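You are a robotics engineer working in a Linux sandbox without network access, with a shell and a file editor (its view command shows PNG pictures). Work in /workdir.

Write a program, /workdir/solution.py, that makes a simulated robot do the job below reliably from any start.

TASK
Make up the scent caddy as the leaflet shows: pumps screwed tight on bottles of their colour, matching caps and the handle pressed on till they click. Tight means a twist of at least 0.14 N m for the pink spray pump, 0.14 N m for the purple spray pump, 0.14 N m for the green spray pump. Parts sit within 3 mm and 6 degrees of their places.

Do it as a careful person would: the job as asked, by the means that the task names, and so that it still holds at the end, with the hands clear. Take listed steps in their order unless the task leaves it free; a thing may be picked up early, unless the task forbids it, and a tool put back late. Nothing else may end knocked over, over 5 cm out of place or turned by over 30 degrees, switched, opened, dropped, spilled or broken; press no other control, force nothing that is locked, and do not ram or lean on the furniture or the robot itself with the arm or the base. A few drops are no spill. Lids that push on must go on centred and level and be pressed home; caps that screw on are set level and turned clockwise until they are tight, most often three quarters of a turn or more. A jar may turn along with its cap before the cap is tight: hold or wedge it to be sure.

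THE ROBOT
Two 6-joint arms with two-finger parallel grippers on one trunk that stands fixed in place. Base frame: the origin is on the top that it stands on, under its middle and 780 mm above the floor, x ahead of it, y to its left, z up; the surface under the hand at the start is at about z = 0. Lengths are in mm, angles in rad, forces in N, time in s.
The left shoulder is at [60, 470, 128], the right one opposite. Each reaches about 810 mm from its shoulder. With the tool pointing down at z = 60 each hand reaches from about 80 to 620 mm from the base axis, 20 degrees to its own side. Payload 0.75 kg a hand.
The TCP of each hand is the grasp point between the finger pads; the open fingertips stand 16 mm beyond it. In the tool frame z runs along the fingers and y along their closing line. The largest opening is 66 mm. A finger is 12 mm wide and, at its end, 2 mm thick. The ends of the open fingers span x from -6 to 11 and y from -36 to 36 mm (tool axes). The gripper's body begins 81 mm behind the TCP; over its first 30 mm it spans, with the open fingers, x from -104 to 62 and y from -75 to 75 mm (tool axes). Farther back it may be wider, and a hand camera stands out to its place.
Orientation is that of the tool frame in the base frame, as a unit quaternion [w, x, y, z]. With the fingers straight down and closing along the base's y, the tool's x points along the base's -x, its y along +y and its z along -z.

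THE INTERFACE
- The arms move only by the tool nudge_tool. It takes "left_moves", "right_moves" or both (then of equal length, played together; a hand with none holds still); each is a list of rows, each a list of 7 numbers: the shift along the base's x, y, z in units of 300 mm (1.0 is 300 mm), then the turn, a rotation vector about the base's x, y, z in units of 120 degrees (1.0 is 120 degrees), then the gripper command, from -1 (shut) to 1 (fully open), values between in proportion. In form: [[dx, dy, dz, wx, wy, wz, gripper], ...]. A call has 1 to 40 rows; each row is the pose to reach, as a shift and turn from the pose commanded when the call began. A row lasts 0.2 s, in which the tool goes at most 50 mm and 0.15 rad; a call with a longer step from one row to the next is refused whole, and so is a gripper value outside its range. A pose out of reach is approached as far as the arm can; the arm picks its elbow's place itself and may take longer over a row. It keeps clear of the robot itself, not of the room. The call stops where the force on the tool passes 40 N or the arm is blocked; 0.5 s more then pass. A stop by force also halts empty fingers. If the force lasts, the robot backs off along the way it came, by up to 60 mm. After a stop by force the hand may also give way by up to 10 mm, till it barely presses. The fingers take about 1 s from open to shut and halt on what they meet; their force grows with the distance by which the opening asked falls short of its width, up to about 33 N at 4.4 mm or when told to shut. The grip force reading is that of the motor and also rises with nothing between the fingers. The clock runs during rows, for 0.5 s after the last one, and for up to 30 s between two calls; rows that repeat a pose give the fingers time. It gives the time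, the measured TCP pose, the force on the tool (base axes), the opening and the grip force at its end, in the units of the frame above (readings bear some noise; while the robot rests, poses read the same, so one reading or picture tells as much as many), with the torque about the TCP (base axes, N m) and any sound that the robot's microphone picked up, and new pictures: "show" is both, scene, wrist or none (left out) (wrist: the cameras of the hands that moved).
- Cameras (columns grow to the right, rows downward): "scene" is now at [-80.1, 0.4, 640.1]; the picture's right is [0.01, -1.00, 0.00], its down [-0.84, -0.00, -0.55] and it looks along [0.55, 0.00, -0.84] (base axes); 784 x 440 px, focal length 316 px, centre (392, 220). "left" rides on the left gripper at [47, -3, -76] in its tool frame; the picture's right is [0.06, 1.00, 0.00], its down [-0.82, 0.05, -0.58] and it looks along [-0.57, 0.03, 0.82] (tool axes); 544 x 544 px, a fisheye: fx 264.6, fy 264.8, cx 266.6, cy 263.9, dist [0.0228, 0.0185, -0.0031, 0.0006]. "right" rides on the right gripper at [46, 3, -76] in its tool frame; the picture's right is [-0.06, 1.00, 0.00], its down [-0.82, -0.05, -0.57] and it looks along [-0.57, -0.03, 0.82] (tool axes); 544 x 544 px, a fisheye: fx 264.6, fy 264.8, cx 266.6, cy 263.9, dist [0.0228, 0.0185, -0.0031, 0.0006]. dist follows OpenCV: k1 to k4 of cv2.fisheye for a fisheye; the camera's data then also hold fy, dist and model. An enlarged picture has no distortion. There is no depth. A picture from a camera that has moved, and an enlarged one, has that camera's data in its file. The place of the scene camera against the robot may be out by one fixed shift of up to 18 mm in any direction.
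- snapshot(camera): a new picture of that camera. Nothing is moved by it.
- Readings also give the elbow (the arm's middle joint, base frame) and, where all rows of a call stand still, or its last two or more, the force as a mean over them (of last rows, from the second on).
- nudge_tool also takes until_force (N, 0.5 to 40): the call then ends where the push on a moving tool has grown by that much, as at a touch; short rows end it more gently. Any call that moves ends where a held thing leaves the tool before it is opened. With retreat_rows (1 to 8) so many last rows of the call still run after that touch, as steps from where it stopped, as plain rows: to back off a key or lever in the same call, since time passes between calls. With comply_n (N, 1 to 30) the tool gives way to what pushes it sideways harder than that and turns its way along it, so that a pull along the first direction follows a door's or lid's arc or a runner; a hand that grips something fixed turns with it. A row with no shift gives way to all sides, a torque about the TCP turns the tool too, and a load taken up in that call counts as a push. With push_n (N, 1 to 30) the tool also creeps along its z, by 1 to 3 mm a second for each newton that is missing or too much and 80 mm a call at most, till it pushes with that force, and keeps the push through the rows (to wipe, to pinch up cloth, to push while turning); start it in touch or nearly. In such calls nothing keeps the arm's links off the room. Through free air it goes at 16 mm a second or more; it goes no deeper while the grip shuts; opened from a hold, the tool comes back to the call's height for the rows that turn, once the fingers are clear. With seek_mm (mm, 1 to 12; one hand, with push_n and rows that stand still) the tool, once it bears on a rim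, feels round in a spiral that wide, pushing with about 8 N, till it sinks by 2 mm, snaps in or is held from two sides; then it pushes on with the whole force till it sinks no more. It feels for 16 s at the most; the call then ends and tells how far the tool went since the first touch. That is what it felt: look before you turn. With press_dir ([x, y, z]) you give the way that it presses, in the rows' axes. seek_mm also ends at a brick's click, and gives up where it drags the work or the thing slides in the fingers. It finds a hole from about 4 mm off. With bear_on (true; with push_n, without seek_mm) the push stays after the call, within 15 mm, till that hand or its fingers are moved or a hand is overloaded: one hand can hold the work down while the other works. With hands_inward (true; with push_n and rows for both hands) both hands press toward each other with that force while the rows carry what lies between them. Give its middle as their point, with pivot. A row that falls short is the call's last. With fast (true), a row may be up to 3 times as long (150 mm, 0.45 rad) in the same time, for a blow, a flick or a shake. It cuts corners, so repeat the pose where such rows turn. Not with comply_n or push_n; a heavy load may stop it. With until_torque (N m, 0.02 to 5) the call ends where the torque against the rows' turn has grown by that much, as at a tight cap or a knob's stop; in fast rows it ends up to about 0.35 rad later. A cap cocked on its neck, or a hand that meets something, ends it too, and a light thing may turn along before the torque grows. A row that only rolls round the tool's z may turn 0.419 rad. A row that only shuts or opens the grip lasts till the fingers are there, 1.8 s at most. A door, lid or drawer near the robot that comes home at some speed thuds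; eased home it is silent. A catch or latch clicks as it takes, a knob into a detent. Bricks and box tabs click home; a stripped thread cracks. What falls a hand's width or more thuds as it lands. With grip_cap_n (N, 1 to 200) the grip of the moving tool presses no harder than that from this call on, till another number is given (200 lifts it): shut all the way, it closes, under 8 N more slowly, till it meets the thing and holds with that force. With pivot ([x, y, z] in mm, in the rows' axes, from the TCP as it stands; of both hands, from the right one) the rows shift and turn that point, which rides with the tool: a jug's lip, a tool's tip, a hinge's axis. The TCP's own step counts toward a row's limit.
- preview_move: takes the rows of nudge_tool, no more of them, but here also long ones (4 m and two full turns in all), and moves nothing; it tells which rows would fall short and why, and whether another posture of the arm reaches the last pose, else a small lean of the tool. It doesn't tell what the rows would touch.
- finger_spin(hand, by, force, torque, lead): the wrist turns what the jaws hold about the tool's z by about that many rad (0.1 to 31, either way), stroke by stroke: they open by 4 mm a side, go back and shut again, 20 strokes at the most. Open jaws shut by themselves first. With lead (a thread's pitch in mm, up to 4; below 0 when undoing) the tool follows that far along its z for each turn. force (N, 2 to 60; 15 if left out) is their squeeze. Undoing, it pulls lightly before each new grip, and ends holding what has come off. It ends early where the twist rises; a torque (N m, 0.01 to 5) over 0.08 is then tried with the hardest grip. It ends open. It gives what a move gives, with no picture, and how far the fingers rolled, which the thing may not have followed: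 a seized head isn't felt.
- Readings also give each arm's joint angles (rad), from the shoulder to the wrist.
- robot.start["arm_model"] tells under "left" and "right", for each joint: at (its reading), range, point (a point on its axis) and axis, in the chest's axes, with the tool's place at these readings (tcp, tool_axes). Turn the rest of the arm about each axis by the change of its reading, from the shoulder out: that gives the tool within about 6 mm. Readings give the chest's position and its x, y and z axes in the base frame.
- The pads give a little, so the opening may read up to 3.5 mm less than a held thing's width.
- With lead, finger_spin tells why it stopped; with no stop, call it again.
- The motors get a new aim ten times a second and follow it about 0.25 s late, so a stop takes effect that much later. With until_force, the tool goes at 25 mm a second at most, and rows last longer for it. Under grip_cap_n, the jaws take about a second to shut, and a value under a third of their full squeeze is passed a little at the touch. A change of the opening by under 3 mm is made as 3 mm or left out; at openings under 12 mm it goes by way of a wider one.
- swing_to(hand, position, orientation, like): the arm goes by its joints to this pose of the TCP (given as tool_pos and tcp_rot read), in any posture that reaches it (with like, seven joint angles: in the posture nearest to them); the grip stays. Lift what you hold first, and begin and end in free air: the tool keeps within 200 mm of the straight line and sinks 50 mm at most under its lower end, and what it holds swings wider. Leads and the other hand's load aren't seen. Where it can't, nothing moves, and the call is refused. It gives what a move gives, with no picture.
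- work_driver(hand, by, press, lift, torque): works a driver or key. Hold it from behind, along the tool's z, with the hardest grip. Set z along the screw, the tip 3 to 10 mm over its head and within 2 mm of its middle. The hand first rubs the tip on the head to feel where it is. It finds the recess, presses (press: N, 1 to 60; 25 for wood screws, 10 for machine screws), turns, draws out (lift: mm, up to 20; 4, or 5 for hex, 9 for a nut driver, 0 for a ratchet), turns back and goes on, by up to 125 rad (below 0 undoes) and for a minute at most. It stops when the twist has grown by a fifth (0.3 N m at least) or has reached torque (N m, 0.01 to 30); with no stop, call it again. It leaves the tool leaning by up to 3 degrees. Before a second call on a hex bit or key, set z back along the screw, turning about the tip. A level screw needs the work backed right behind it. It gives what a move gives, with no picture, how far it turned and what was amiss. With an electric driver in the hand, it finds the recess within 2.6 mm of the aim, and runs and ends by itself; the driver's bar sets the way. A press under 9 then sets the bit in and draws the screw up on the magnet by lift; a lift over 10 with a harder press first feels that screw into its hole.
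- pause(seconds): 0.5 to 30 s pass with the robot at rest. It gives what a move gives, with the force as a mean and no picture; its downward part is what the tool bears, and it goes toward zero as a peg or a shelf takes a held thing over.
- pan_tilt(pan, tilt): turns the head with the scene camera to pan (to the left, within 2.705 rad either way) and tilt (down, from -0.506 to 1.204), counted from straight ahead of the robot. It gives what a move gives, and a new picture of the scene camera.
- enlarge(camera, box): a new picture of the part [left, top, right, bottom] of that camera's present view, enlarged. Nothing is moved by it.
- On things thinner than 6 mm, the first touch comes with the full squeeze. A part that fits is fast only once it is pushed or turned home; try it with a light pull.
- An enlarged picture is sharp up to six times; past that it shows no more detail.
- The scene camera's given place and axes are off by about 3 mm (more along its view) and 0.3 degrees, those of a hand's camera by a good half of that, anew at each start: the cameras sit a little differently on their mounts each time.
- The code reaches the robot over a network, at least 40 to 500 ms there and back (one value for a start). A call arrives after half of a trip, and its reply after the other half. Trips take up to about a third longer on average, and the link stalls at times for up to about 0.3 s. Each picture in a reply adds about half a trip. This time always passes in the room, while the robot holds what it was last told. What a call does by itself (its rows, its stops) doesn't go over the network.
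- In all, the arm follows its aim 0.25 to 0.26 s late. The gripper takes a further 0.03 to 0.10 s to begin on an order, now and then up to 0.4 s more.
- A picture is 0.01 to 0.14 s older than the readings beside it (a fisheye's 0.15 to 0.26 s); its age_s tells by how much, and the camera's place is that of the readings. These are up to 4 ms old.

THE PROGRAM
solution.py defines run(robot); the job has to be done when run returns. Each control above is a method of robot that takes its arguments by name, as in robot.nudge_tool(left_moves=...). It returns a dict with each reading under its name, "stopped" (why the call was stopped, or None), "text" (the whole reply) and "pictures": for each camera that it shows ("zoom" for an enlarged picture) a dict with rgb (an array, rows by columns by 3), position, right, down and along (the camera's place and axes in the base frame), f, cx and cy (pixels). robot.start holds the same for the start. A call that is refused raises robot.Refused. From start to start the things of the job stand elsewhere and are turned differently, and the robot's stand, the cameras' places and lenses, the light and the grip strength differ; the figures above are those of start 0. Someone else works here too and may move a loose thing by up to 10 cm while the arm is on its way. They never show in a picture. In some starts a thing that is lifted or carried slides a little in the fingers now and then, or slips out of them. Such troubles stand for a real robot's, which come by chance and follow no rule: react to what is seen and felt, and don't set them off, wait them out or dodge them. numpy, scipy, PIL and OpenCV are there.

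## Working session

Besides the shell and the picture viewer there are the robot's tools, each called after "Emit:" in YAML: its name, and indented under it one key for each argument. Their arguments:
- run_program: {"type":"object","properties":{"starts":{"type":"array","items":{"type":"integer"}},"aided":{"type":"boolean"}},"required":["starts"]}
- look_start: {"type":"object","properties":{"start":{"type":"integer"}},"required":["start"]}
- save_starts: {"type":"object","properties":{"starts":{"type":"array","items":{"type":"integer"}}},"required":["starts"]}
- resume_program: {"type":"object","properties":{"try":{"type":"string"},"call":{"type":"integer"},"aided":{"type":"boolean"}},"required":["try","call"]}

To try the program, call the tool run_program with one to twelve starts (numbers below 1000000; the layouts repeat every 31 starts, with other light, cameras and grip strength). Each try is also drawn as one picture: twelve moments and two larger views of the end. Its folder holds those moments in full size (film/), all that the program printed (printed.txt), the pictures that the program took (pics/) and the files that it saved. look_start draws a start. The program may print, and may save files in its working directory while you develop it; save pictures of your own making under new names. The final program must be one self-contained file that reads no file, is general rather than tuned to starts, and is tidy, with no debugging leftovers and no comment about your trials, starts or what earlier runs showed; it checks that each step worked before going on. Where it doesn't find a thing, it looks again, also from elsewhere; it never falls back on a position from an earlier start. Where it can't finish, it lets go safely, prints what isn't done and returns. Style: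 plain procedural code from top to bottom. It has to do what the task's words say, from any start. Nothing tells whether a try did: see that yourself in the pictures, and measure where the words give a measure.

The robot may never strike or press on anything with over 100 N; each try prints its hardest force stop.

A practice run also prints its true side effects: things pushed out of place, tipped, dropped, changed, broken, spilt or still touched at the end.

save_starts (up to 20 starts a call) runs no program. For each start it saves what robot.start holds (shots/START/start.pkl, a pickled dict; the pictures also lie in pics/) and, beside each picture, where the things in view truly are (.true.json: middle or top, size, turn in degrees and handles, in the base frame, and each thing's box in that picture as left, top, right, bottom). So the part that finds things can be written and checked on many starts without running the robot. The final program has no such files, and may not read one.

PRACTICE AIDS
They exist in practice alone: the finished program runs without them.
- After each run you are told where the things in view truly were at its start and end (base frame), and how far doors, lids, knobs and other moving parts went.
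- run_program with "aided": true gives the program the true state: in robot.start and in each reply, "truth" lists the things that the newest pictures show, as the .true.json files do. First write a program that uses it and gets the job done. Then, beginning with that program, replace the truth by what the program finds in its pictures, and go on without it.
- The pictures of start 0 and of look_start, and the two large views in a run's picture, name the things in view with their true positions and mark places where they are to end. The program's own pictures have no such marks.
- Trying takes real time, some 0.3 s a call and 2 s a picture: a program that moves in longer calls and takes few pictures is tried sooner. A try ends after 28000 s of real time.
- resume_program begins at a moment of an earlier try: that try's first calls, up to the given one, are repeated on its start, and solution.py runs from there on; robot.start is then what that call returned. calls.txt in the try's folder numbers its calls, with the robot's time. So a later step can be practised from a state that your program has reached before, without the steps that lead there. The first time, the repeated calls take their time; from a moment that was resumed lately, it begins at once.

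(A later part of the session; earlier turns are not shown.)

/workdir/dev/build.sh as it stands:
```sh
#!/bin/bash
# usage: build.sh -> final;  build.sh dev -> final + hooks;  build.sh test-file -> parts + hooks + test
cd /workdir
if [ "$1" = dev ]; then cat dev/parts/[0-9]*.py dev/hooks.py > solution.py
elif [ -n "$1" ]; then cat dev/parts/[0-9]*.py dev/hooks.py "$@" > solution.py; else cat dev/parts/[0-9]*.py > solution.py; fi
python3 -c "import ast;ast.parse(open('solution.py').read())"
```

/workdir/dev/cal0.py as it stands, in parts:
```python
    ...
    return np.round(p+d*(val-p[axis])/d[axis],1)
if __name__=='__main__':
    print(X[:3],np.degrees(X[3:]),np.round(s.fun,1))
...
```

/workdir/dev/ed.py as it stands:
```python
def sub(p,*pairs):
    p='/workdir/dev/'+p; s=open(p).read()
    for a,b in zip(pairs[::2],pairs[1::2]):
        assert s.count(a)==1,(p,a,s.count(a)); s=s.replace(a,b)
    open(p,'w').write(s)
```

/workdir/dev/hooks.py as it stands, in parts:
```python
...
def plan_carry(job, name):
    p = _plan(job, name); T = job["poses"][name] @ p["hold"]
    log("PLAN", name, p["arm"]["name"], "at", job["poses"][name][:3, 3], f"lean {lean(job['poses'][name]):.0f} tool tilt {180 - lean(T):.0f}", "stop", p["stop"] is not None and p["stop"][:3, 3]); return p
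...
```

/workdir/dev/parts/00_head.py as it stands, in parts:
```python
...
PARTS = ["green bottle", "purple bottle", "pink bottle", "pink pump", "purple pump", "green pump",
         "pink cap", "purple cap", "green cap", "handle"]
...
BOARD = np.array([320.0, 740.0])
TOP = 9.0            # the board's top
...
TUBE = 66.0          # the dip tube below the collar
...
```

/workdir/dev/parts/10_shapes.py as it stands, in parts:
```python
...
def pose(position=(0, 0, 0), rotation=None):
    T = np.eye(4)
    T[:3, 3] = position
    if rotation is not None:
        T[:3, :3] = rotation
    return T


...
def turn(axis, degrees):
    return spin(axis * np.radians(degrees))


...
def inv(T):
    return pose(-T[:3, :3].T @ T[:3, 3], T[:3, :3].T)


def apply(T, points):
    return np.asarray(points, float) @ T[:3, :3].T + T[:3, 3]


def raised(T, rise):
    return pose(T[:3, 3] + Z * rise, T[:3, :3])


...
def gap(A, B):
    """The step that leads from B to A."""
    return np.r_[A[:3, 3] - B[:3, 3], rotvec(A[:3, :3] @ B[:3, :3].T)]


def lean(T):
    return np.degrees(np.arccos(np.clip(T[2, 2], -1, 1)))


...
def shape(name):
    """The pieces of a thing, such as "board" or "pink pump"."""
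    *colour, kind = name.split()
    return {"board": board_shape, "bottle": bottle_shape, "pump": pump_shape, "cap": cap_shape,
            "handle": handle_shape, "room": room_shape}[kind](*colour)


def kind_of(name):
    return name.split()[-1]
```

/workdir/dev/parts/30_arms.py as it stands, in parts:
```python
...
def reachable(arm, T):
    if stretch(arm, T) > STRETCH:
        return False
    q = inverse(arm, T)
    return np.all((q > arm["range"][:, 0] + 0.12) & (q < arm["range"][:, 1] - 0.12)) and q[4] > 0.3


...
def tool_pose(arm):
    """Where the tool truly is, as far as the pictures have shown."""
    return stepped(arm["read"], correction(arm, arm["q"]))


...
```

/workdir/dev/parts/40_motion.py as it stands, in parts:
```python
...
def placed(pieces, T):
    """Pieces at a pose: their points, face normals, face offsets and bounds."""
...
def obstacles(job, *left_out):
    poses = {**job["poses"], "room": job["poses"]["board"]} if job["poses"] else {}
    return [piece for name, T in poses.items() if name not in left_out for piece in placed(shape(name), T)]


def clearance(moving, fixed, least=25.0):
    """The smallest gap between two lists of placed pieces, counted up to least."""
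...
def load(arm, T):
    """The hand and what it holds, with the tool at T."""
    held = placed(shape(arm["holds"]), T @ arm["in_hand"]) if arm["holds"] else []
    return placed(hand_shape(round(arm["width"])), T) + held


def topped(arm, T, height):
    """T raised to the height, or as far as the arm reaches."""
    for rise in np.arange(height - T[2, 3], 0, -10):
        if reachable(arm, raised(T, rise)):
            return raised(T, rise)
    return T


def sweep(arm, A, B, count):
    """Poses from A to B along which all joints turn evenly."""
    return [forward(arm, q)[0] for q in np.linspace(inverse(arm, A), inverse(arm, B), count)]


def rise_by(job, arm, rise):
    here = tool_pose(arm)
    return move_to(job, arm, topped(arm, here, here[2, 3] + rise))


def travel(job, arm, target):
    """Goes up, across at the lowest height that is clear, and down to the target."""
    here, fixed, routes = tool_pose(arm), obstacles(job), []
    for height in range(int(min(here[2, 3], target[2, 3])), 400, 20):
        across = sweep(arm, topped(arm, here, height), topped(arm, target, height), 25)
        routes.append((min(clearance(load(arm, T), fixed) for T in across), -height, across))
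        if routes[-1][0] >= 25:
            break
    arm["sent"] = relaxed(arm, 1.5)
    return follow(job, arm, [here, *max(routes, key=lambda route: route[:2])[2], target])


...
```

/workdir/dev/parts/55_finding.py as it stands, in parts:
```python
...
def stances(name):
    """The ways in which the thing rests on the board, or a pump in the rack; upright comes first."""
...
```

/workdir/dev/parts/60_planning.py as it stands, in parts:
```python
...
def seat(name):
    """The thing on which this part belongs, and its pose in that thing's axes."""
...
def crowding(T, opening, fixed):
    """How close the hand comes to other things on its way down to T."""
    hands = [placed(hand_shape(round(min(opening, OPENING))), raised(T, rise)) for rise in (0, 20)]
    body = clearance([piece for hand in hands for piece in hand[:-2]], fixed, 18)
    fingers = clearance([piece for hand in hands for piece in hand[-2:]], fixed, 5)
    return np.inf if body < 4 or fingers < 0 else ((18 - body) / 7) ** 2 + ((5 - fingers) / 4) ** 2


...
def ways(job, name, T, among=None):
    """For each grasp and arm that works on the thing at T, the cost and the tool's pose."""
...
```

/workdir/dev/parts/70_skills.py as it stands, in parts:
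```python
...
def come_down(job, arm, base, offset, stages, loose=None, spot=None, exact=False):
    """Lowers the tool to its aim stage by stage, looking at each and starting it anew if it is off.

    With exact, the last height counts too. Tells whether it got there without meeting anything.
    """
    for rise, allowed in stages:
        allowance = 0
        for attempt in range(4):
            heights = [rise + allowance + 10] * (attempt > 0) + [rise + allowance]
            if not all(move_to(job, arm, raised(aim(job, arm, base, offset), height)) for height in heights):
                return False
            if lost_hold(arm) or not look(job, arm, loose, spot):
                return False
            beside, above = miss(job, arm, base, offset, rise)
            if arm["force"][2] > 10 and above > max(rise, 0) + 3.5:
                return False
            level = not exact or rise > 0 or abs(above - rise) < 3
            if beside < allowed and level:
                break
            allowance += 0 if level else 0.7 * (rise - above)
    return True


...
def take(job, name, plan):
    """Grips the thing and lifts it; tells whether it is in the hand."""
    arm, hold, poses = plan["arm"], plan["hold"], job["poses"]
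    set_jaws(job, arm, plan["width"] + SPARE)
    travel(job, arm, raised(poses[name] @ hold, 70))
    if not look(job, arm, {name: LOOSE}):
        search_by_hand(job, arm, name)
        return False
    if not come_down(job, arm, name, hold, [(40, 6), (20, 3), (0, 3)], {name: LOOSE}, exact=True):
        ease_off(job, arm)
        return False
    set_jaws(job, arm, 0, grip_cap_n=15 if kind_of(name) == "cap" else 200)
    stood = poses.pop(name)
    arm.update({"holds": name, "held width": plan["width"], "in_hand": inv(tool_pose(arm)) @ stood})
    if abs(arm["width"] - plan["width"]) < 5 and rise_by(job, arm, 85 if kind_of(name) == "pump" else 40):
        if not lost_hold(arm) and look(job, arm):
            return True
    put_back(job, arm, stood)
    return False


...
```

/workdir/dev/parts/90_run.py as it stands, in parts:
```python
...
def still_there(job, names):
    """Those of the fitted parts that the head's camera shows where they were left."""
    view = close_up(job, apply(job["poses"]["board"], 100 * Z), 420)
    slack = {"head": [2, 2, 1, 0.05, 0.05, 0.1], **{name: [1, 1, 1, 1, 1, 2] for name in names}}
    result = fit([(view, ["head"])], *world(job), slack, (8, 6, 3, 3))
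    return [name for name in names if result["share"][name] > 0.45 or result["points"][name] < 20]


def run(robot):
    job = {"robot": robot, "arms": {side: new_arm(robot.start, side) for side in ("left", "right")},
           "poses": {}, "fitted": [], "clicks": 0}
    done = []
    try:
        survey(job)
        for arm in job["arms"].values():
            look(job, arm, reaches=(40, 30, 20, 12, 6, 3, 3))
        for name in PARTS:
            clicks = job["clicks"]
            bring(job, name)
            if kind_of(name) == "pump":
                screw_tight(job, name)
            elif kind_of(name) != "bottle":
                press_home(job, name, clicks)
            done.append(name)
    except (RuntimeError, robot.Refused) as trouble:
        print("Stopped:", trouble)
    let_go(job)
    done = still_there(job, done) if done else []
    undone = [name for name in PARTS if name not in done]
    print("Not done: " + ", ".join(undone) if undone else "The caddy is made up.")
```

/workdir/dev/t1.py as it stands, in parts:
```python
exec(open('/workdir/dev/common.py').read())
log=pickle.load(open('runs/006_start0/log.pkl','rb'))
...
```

```bash
cd /workdir && cat dev/common.py | head -60; cat dev/sm; wc -l runs/026_*/calls.txt
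```

```text
import glob,pickle,json,time,sys,os
import numpy as np,cv2
np.set_printoptions(suppress=True,linewidth=200,precision=2)
src=''.join(open(f).read() for f in sorted(glob.glob('/workdir/dev/parts/[0-8]*.py')))
exec(compile(src,'parts','exec'),globals())
def loadpic(path):
    p=json.load(open(path[:-4]+'.json')); p['rgb']=cv2.imread(path)[...,::-1].copy()
    if 'dist' in p: p['dist']=np.array(p['dist'])
    return p
def draw(pic,cam,bodies,poses,k=1,reach=4):
    im=cv2.resize(np.ascontiguousarray(pic['rgb'][...,::-1]),None,fx=k,fy=k,interpolation=cv2.INTER_CUBIC)
    m=outline(pic,chain(cam,poses),bodies,poses,3)
    if not len(m['kind']): return im
    off,cl=find_edges(pic,m,reach)
    for p,o,c in zip(m['pixels'],off,cl):
        col=(0,0,255) if c<.3 else (255,255,0) if abs(o)<1 else (0,255,255)
        q=(p+.5)*k-.5
        cv2.circle(im,(int(q[0]*16),int(q[1]*16)),14,col,-1,cv2.LINE_AA,4)
    return im
def truth(s):
    T={}
    for c in ['scene','left','right']:
        for t in json.load(open(f'/workdir/shots/{s}/pics/000_{c}.true.json'))['things']: T[t['name']]=t
    return T
def true_bodies(s):
    T=truth(s); h=T['white bottle holder']['centre']; B=[(BOARD,['board'])]; P={'board':pose([h[0],h[1],0])}
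    for c in HUES:
        for n,nm,f,dz in(('bottle','scent bottle',bottle_shape,9),('pump','spray pump',pump_shape,85),('cap','dust cap',cap_shape,None)):
            t=T[f'{c} {nm}']
            if t['tilt']: continue
            P[c+n]=pose([*t['centre'][:2],dz or t['foot_top_z'][0]]);B.append((f(c),[c+n]))
    P['handle']=pose([*T['grey carrying handle']['centre'][:2],9]);B.append((handle_shape(),['handle']))
    return B,P
def quatT(r,h):
    q=r[h+'_tcp_rot']; return pose(r[h+'_tool_pos'],Rotation.from_quat([q[1],q[2],q[3],q[0]]).as_matrix())
def sg(g): return np.r_[g[:3],np.degrees(g[3:])]
#!/usr/bin/env python3
# usage: sm RUN... : short summary of dev runs
import sys,re,glob
import numpy as np
for pat in sys.argv[1:]:
  for d in sorted(glob.glob(f'/workdir/runs/{pat}*')):
    L=open(d+'/log.txt').read().split('\n'); print('==',d.split('/')[-1])
    for i,l in enumerate(L):
        l=re.sub(r' +',' ',l)
        if re.search(r'PRINT|CRASH|Error|UNSEEN|text:|< (take|put|turn_till_tight|find_board) .*False|> (put_back|set_aside|look_around)',l) and 'torque grew' not in l: print(l[:200])
        elif '> search' in l and any('> take' in x for x in L[:i]): print(l)
    M=[l for l in L if 'miss rise' in l]
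    tw=[];last=None
    for l in L:
        if ' twist ' in l and 'q6' in l:
            v=float(l.split('twist')[1].split()[0]); q=float(l.split('q6')[1].split()[0])
            if q<-2.55: fr=v
            else: last=round(v-fr,2)
        if '< turn_till_tight' in l: tw.append(last)
    F=[l for l in L if 'FINAL' in l]
    print('takes',sum('> take' in l for l in L),'puts',sum('> put ' in l for l in L),'retries',sum(1 for a,b in zip(M,M[1:]) if a.split('rise')[1].split()[0]==b.split('rise')[1].split()[0]!='0'),
      'twist',tw,
      'snapF',[round(float(re.search(r'F \[([^\]]*)\]',l).group(1).split()[2])) for l in L if "'heard'" in l and 'snap' in l and ' F [' in l],
      'other',[re.search("'heard': '([^']*)",l).group(1) for l in L if "'heard'" in l and 'snap' not in l],
      'final',min(map(float,re.findall(r'\(([\d.]+),',F[0]))) if F else None, 'calls',L[-2][:5])
  738 runs/026_start110/calls.txt
  901 runs/026_start146/calls.txt
  952 runs/026_start182/calls.txt
  895 runs/026_start36/calls.txt
  871 runs/026_start77/calls.txt
 4357 total
```

```bash
cd /workdir && cat > dev/t9.py <<'EOF'
# offline: planner coverage for fallen parts
exec(open('/workdir/dev/common.py').read())
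def states(run):
    out=[]
    with open(f'/workdir/runs/{run}/states.pkl','rb') as f:
        while True:
            try: out.append(pickle.load(f))
            except EOFError: return out
S=states('026_start77')
def state_for(name):
    k=PARTS.index(name)
    return [s[3] for s in S if s[1]=='survey' and len(s[3]['fitted'])==k and s[3]['poses']][-1]
def random_pose(job,name,rng):
    board=job['poses']['board']; fixed=[p for p in obstacles(job,name) if p[4][2]>TOP+2]
    a=job['poses'][name][:3,3] if name in job['poses'] else board[:3,3]; base,off=seat(name); b=(job['poses'][base]@off)[:3,3]
    for _ in range(1000):
        st=stances(name)[1:]; st=st[rng.integers(len(st))]
        mid=shape(name)[0]['centre'] if name!='handle' else np.array([0,0,75.])
        c=a+(b-a)*rng.random()+rng.normal(0,50,3); c[2]=0
        if np.any(abs(apply(inv(board),c)[:2]-[10,0])>BOARD/2-15): continue
        T=pose(c,turn(Z,rng.uniform(0,360)))@pose(-apply(st,mid)*[1,1,0])@st
        if clearance(placed(shape(name),T),fixed)>0.5: return T
if __name__=='__main__':
    rng=np.random.default_rng(1)
    for name in sys.argv[2:]:
        job=state_for(name); home=job['poses'][name]; res=[]
        for i in range(int(sys.argv[1])):
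            job['poses'][name]=home
            T=job['poses'][name]=random_pose(job,name,rng); t=time.time()
            nt=len(ways(job,name,T))
            try: p=plan_carry(job,name); r='direct' if p['stop'] is None else 'stop'
            except RuntimeError: r='FAIL' if nt else 'NOGRASP'
            fixed=[p for p in obstacles(job,name) if p[4][2]>TOP+2]
            res.append(r)
            if r.isupper(): print('  ',name,r,nt,apply(T,shape(name)[0]['centre']).round(),'axis',T[:3,2].round(2),'x',T[:3,0].round(1),'clear',round(clearance(placed(shape(name),T),fixed)),f'{time.time()-t:.0f}s',flush=True)
        print(name,{r:res.count(r) for r in set(res)},flush=True)
EOF
(timeout 560 python3 dev/t9.py 20 "green bottle" handle > /tmp/a.txt 2>&1 &  timeout 560 python3 dev/t9.py 20 "purple pump" "green cap" > /tmp/b.txt 2>&1; wait); cat /tmp/a.txt /tmp/b.txt
```

```text
   green bottle NOGRASP 0 [348. 178.  26.] axis [ 0.05 -1.    0.  ] x [ 0. -0. -1.] clear 5 2s
   green bottle NOGRASP 0 [363. 220.  26.] axis [0.79 0.61 0.  ] x [-0. -0.  1.] clear 1 3s
   green bottle FAIL 4 [427. -87.  32.] axis [-0.98 -0.2   0.  ] x [ 0.2 -1.   0. ] clear 3 3s
   green bottle NOGRASP 0 [397. 219.  26.] axis [0.98 0.18 0.  ] x [-0. -0.  1.] clear 25 3s
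   green bottle NOGRASP 0 [302. 291.  26.] axis [-0.87 -0.49  0.  ] x [0. 0. 1.] clear 10 3s
   green bottle FAIL 2 [230.  86.  26.] axis [-0.23  0.97  0.  ] x [ 0. -0.  1.] clear 25 3s
   green bottle FAIL 6 [257.  20.  26.] axis [-0.33 -0.94  0.  ] x [0. 0. 1.] clear 1 3s
   green bottle NOGRASP 0 [356. 198.  32.] axis [0.68 0.73 0.  ] x [-0.7  0.7  0. ] clear 10 3s
   green bottle NOGRASP 0 [358. 156.  32.] axis [-0.67 -0.75  0.  ] x [-0.7  0.7  0. ] clear 2 3s
   green bottle NOGRASP 0 [377. 284.  32.] axis [-0.97  0.25  0.  ] x [-0.3 -1.   0. ] clear 22 3s
   green bottle NOGRASP 0 [344. 203.  26.] axis [-0.1  -0.99  0.  ] x [-0. -0. -1.] clear 1 2s
   green bottle NOGRASP 0 [368. 153.  32.] axis [-0.03  1.    0.  ] x [-1. -0.  0.] clear 14 2s
green bottle {'direct': 4, 'NOGRASP': 9, 'FAIL': 3, 'stop': 4}
handle {'direct': 11, 'stop': 9}
   purple pump NOGRASP 0 [ 460. -199.   22.] axis [-0.65  0.76  0.  ] x [-0.8 -0.7  0. ] clear 14 1s
   purple pump NOGRASP 0 [ 322. -204.   22.] axis [0.18 0.98 0.  ] x [-1.   0.2  0. ] clear 11 1s
   purple pump NOGRASP 0 [ 433. -248.   22.] axis [-0.53  0.85  0.  ] x [-0.8 -0.5  0. ] clear 25 1s
   purple pump NOGRASP 0 [ 423. -281.   22.] axis [-0.66 -0.75  0.  ] x [ 0.8 -0.7  0. ] clear 25 1s
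   purple pump NOGRASP 0 [ 410. -287.   22.] axis [0.91 0.41 0.  ] x [-0.4  0.9  0. ] clear 25 1s
   purple pump NOGRASP 0 [ 382. -230.   22.] axis [ 1.   -0.04  0.  ] x [0. 1. 0.] clear 7 1s
   purple pump NOGRASP 0 [ 374. -274.   22.] axis [0.27 0.96 0.  ] x [-1.   0.3  0. ] clear 6 1s
   purple pump NOGRASP 0 [ 427. -203.   22.] axis [0.32 0.95 0.  ] x [-0.9  0.3  0. ] clear 14 1s
   purple pump NOGRASP 0 [ 311. -242.   22.] axis [0.92 0.39 0.  ] x [-0.4  0.9  0. ] clear 18 1s
   purple pump NOGRASP 0 [ 346. -167.   22.] axis [-0.97 -0.26  0.  ] x [ 0.3 -1.   0. ] clear 1 1s
   purple pump NOGRASP 0 [ 321. -178.   22.] axis [-0.04  1.    0.  ] x [-1. -0.  0.] clear 1 1s
   purple pump NOGRASP 0 [ 363. -230.   22.] axis [0.98 0.22 0.  ] x [-0.2  1.   0. ] clear 8 1s
   purple pump NOGRASP 0 [ 405. -296.   22.] axis [ 0.99 -0.17  0.  ] x [0.2 1.  0. ] clear 25 1s
   purple pump NOGRASP 0 [ 469. -300.   22.] axis [-0.18  0.98  0.  ] x [-1.  -0.2  0. ] clear 25 1s
   purple pump NOGRASP 0 [ 361. -248.   22.] axis [ 0.79 -0.62  0.  ] x [0.6 0.8 0. ] clear 5 1s
   purple pump NOGRASP 0 [ 396. -280.   22.] axis [-0.28 -0.96  0.  ] x [ 1.  -0.3  0. ] clear 21 1s
purple pump {'stop': 3, 'direct': 1, 'NOGRASP': 16}
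   green cap NOGRASP 0 [ 314. -198.   21.] axis [0.51 0.86 0.  ] x [-0.9  0.5  0. ] clear 25 4s
   green cap NOGRASP 0 [ 287. -147.   21.] axis [ 0.49 -0.87  0.  ] x [0.9 0.5 0. ] clear 5 3s
   green cap NOGRASP 0 [ 382. -140.   21.] axis [-0.33 -0.95  0.  ] x [ 0.9 -0.3  0. ] clear 7 3s
   green cap NOGRASP 0 [ 342. -225.   21.] axis [0.68 0.73 0.  ] x [-0.7  0.7  0. ] clear 22 3s
   green cap NOGRASP 0 [ 339. -168.   21.] axis [ 0.97 -0.25  0.  ] x [0.2 1.  0. ] clear 6 4s
   green cap NOGRASP 0 [ 368. -147.   21.] axis [-0.91  0.42  0.  ] x [-0.4 -0.9  0. ] clear 4 4s
   green cap NOGRASP 0 [ 347. -190.   21.] axis [-0.08  1.    0.  ] x [-1.  -0.1  0. ] clear 1 4s
green cap {'stop': 3, 'direct': 10, 'NOGRASP': 7}
```

```bash
cd /workdir && cat dev/ed.py && cp -r dev/parts dev/parts_v4 && cat > /tmp/e1.py <<'EOF'
exec(open('/workdir/dev/ed.py').read())
sub('parts/40_motion.py',
'''def travel(job, arm, target):
    """Goes up, across at the lowest height that is clear, and down to the target."""
    here, fixed, routes = tool_pose(arm), obstacles(job), []
    for height in range(int(min(here[2, 3], target[2, 3])), 400, 20):
        across = sweep(arm, topped(arm, here, height), topped(arm, target, height), 25)
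''',
'''def open_above(arm, T, fixed):
    """T, or the nearest pose beside it from which the hand can go straight up."""
    needed = min(clearance(load(arm, T), fixed) - 2, 4)
    for distance, yaw in [(0, 0), *itertools.product(range(30, 151, 30), range(0, 360, 45))]:
        way = [pose(turn(Z, yaw) @ X * part) @ T for part in range(0, distance + 1, 15)]
        up = [raised(way[-1], rise) for rise in range(15, 165, 15)]
        if reachable(arm, way[-1]) and all(clearance(load(arm, P), fixed, 5) >= needed for P in up + way):
            return way[-1]
    return T


def travel(job, arm, target):
    """Goes up, across at the lowest height that is clear, and down to the target."""
    here, fixed, routes = tool_pose(arm), obstacles(job), []
    first, last = open_above(arm, here, fixed), open_above(arm, target, fixed)
    for height in range(int(min(here[2, 3], target[2, 3])), 400, 20):
        across = sweep(arm, topped(arm, first, height), topped(arm, last, height), 25)
''',
'''[here, *max(routes, key=lambda route: route[:2])[2], target])''',
'''[here, first, *max(routes, key=lambda route: route[:2])[2], last, target])''')
sub('parts/60_planning.py', 'for rise in (0, 20)]', 'for rise in (0, 20, 45, 70)]')
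sub('parts/70_skills.py',
'''            if arm["force"][2] > 10 and above > max(rise, 0) + 3.5:''',
'''            if beside > 15 or arm["force"][2] > 10 and above > max(rise, 0) + 3.5:''',
'''    if abs(arm["width"] - plan["width"]) < 5 and rise_by(job, arm, 85 if kind_of(name) == "pump" else 40):''',
'''    lift = TUBE + 19 if kind_of(name) == "pump" and lean(stood) < 45 else 40
    if abs(arm["width"] - plan["width"]) < 5 and rise_by(job, arm, lift):''')
sub('parts/90_run.py', '''    done = still_there(job, done) if done else []''', '''    done = still_there(job, [name for name in done if name in job["poses"]]) if done else []''')
EOF
python3 /tmp/e1.py; for r in runs/026_* runs/022_*; do grep "miss rise" $r/log.txt | awk '{for(i=1;i<=NF;i++) if($i=="beside" && $(i+1)>8) print FILENAME, $0}'; done; grep -n -B3 -A22 "purple cap:\[ *-\?[0-9][0-9]\." runs/026_start36/log.txt | cut -c1-150 | sed 's/  */ /g' | head -40
```

```text
def sub(p,*pairs):
    p='/workdir/dev/'+p; s=open(p).read()
    for a,b in zip(pairs[::2],pairs[1::2]):
        assert s.count(a)==1,(p,a,s.count(a)); s=s.replace(a,b)
    open(p,'w').write(s)
```

```bash
cd /workdir && grep -n "UNSEEN" runs/026_start36/log.txt; dev/lc 026_start36 690 730 140 | grep -n -B6 -A12 UNSEEN | cut -c1-150
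```

```text
833:[709]    UNSEEN ['purple cap']
23-[706] t=1064 nudge_tool right [ 59.4 130. -221. -8.4 -14.6 -47.2] -> [ 289. -270. 103.5] F [1.1 0.6 3.3] w 45.1
24-[707] fit 0 right:[-0.3 -0.5 -0.2 0.1 0.2 -0. ] purple cap:[-0.2 0.1 0. 0. 0. -0. ] board=0.98/226 purple cap=0.90/52
25-[707] TRUTH purple cap [290.0, -265.0, 22.0] yaw -90.0 tilt 0
26-[708] t=1066 nudge_tool right [ -1. -0.6 -30.5 -0.7 -0.5 0.3] -> [ 287.3 -272.4 73.2] F [1.6 0.8 2.8] w 45.1
27-[709] fit 0 right:[-0.1 -0.4 -0.2 -0. -0. 0.1] purple cap:[0. 0. 0. 0. 0. 0.] board=0.97/199 purple cap=0.00/65
28-[709] fit 1 right:[-0.1 -0.5 -0.2 0. -0. 0.1] purple cap:[0. 0. 0. 0. 0. 0.] board=0.97/199 purple cap=0.00/65
29:[709] UNSEEN ['purple cap']
30-[709] TRUTH purple cap [249.0, -235.0, 22.0] yaw -89.0 tilt 0
31-[710] t=1069 nudge_tool right [-0.1 1.1 1.1 0.4 0.3 -0.5] -> [ 285.9 -272.5 71.8] F [-0.2 -2.1 0. ] w 45.1
32-[710] < take purple cap False t=1069 cpu=1
33-[710] > survey
34-[711] t=1072 nudge_tool right [ -56.5 -129.2 252.9 8.6 14. 48. ] -> [ 228.5 -401.7 320.7] F [-0.5 2. -3.6] w 45.1
35-[713] confirm purple cap 1 False
36-[713] > search purple cap
37-[714] confirm purple cap 4 True (array([ 248.5, -241.7, 9. ]), 0, -3)
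38-[714] < search purple cap True t=1072 cpu=0
39-[714] < survey t=1072 cpu=1
40-[714] place purple cap [ -90.7 -214.8 -100.1] lean 2.4 heading -2.8 False
41-[714] PLAN purple cap right at [ 248.5 -241.7 9. ] lean 0 tool tilt 20 stop False
```

```bash
cd /workdir && cat > dev/t10.py <<'EOF'
# offline: planner coverage for upright parts that were moved by up to 10 cm
src9=open('/workdir/dev/t9.py').read().split("if __name__")[0]; exec(src9)
rng=np.random.default_rng(2)
for name in sys.argv[2:]:
    job=state_for(name); home=job['poses'][name]; res=[]
    fixed=[p for p in obstacles(job,name,'room') if p[4][2]>TOP+2]
    while len(res)<int(sys.argv[1]):
        d=turn(Z,rng.uniform(0,360))@X*rng.uniform(40,100)
        T=pose(d)@home
        if clearance(placed(shape(name),T),fixed)<5: continue
        if np.any(abs(apply(inv(job['poses']['board']),T[:3,3])[:2]-[10,0])>BOARD/2): T=raised(T,-TOP)
        job['poses'][name]=T; t=time.time(); nt=len(ways(job,name,T))
        try: p=plan_carry(job,name); r='direct' if p['stop'] is None else 'stop'
        except RuntimeError: r='FAIL' if nt else 'NOGRASP'
        res.append(r)
        if r.isupper(): print('  ',name,r,nt,apply(inv(job['poses']['board']),T[:3,3]).round(),'clear',round(clearance(placed(shape(name),T),fixed,60)),f'{time.time()-t:.0f}s',flush=True)
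    print(name,{r:res.count(r) for r in set(res)},flush=True)
EOF
(timeout 560 python3 dev/t10.py 30 "green bottle" "purple bottle" handle > /tmp/a.txt 2>&1 &  timeout 560 python3 dev/t10.py 30 "pink cap" "green cap" > /tmp/b.txt 2>&1; wait); cat /tmp/a.txt /tmp/b.txt
```

```text
green bottle {'direct': 23, 'stop': 7}
purple bottle {'direct': 18, 'stop': 12}
handle {'direct': 29, 'stop': 1}
   pink cap NOGRASP 0 [ -41. -229.   21.] clear 15 3s
pink cap {'stop': 3, 'direct': 26, 'NOGRASP': 1}
   green cap NOGRASP 0 [  33. -222.    9.] clear 42 5s
   green cap NOGRASP 0 [  38. -236.    9.] clear 42 5s
   green cap NOGRASP 0 [  31. -236.    9.] clear 42 4s
   green cap NOGRASP 0 [  31. -194.    9.] clear 21 5s
green cap {'direct': 26, 'NOGRASP': 4}
```

View /workdir/start0/pics/000_scene.png

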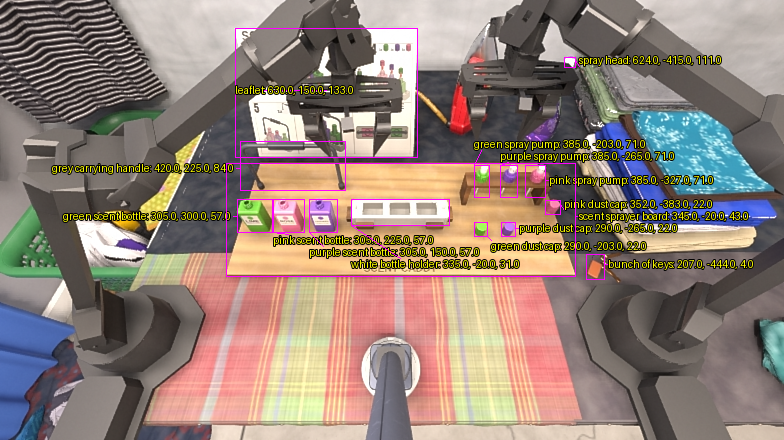

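```bash
cd /workdir && dev/build.sh dev
python3 - <<'EOF'
import sys,time
sys.argv=['x']
exec(open('/workdir/dev/t9.py').read().split("if __name__")[0])
for s in S:
    if s[1]=='put':
        job=s[3]; arm=job['arms'][s[2][0]]; t=time.time(); here=tool_pose(arm)
        print(arm['holds'],gap(open_above(arm,here,obstacles(job)),here)[:3],round(time.time()-t,2),end=' | ')
    elif s[3]['poses']:
        job=s[3]
        for arm in job['arms'].values():
            here=tool_pose(arm); g=gap(open_above(arm,here,obstacles(job)),here)[:3]
            if abs(g).max()>0: print('\nSIDESTEP',s[:3],g)
EOF
```

```text
green bottle [0. 0. 0.] 0.02 | purple bottle [0. 0. 0.] 0.01 | pink bottle [0. 0. 0.] 0.01 | pink pump [0. 0. 0.] 0.02 | purple pump [0. 0. 0.] 0.02 | green pump [0. 0. 0.] 0.01 | pink cap [0. 0. 0.] 0.02 | pink cap [0. 0. 0.] 0.01 | purple cap [0. 0. 0.] 0.02 | green cap [0. 0. 0.] 0.01 | handle [0. 0. 0.] 0.02 | 
```

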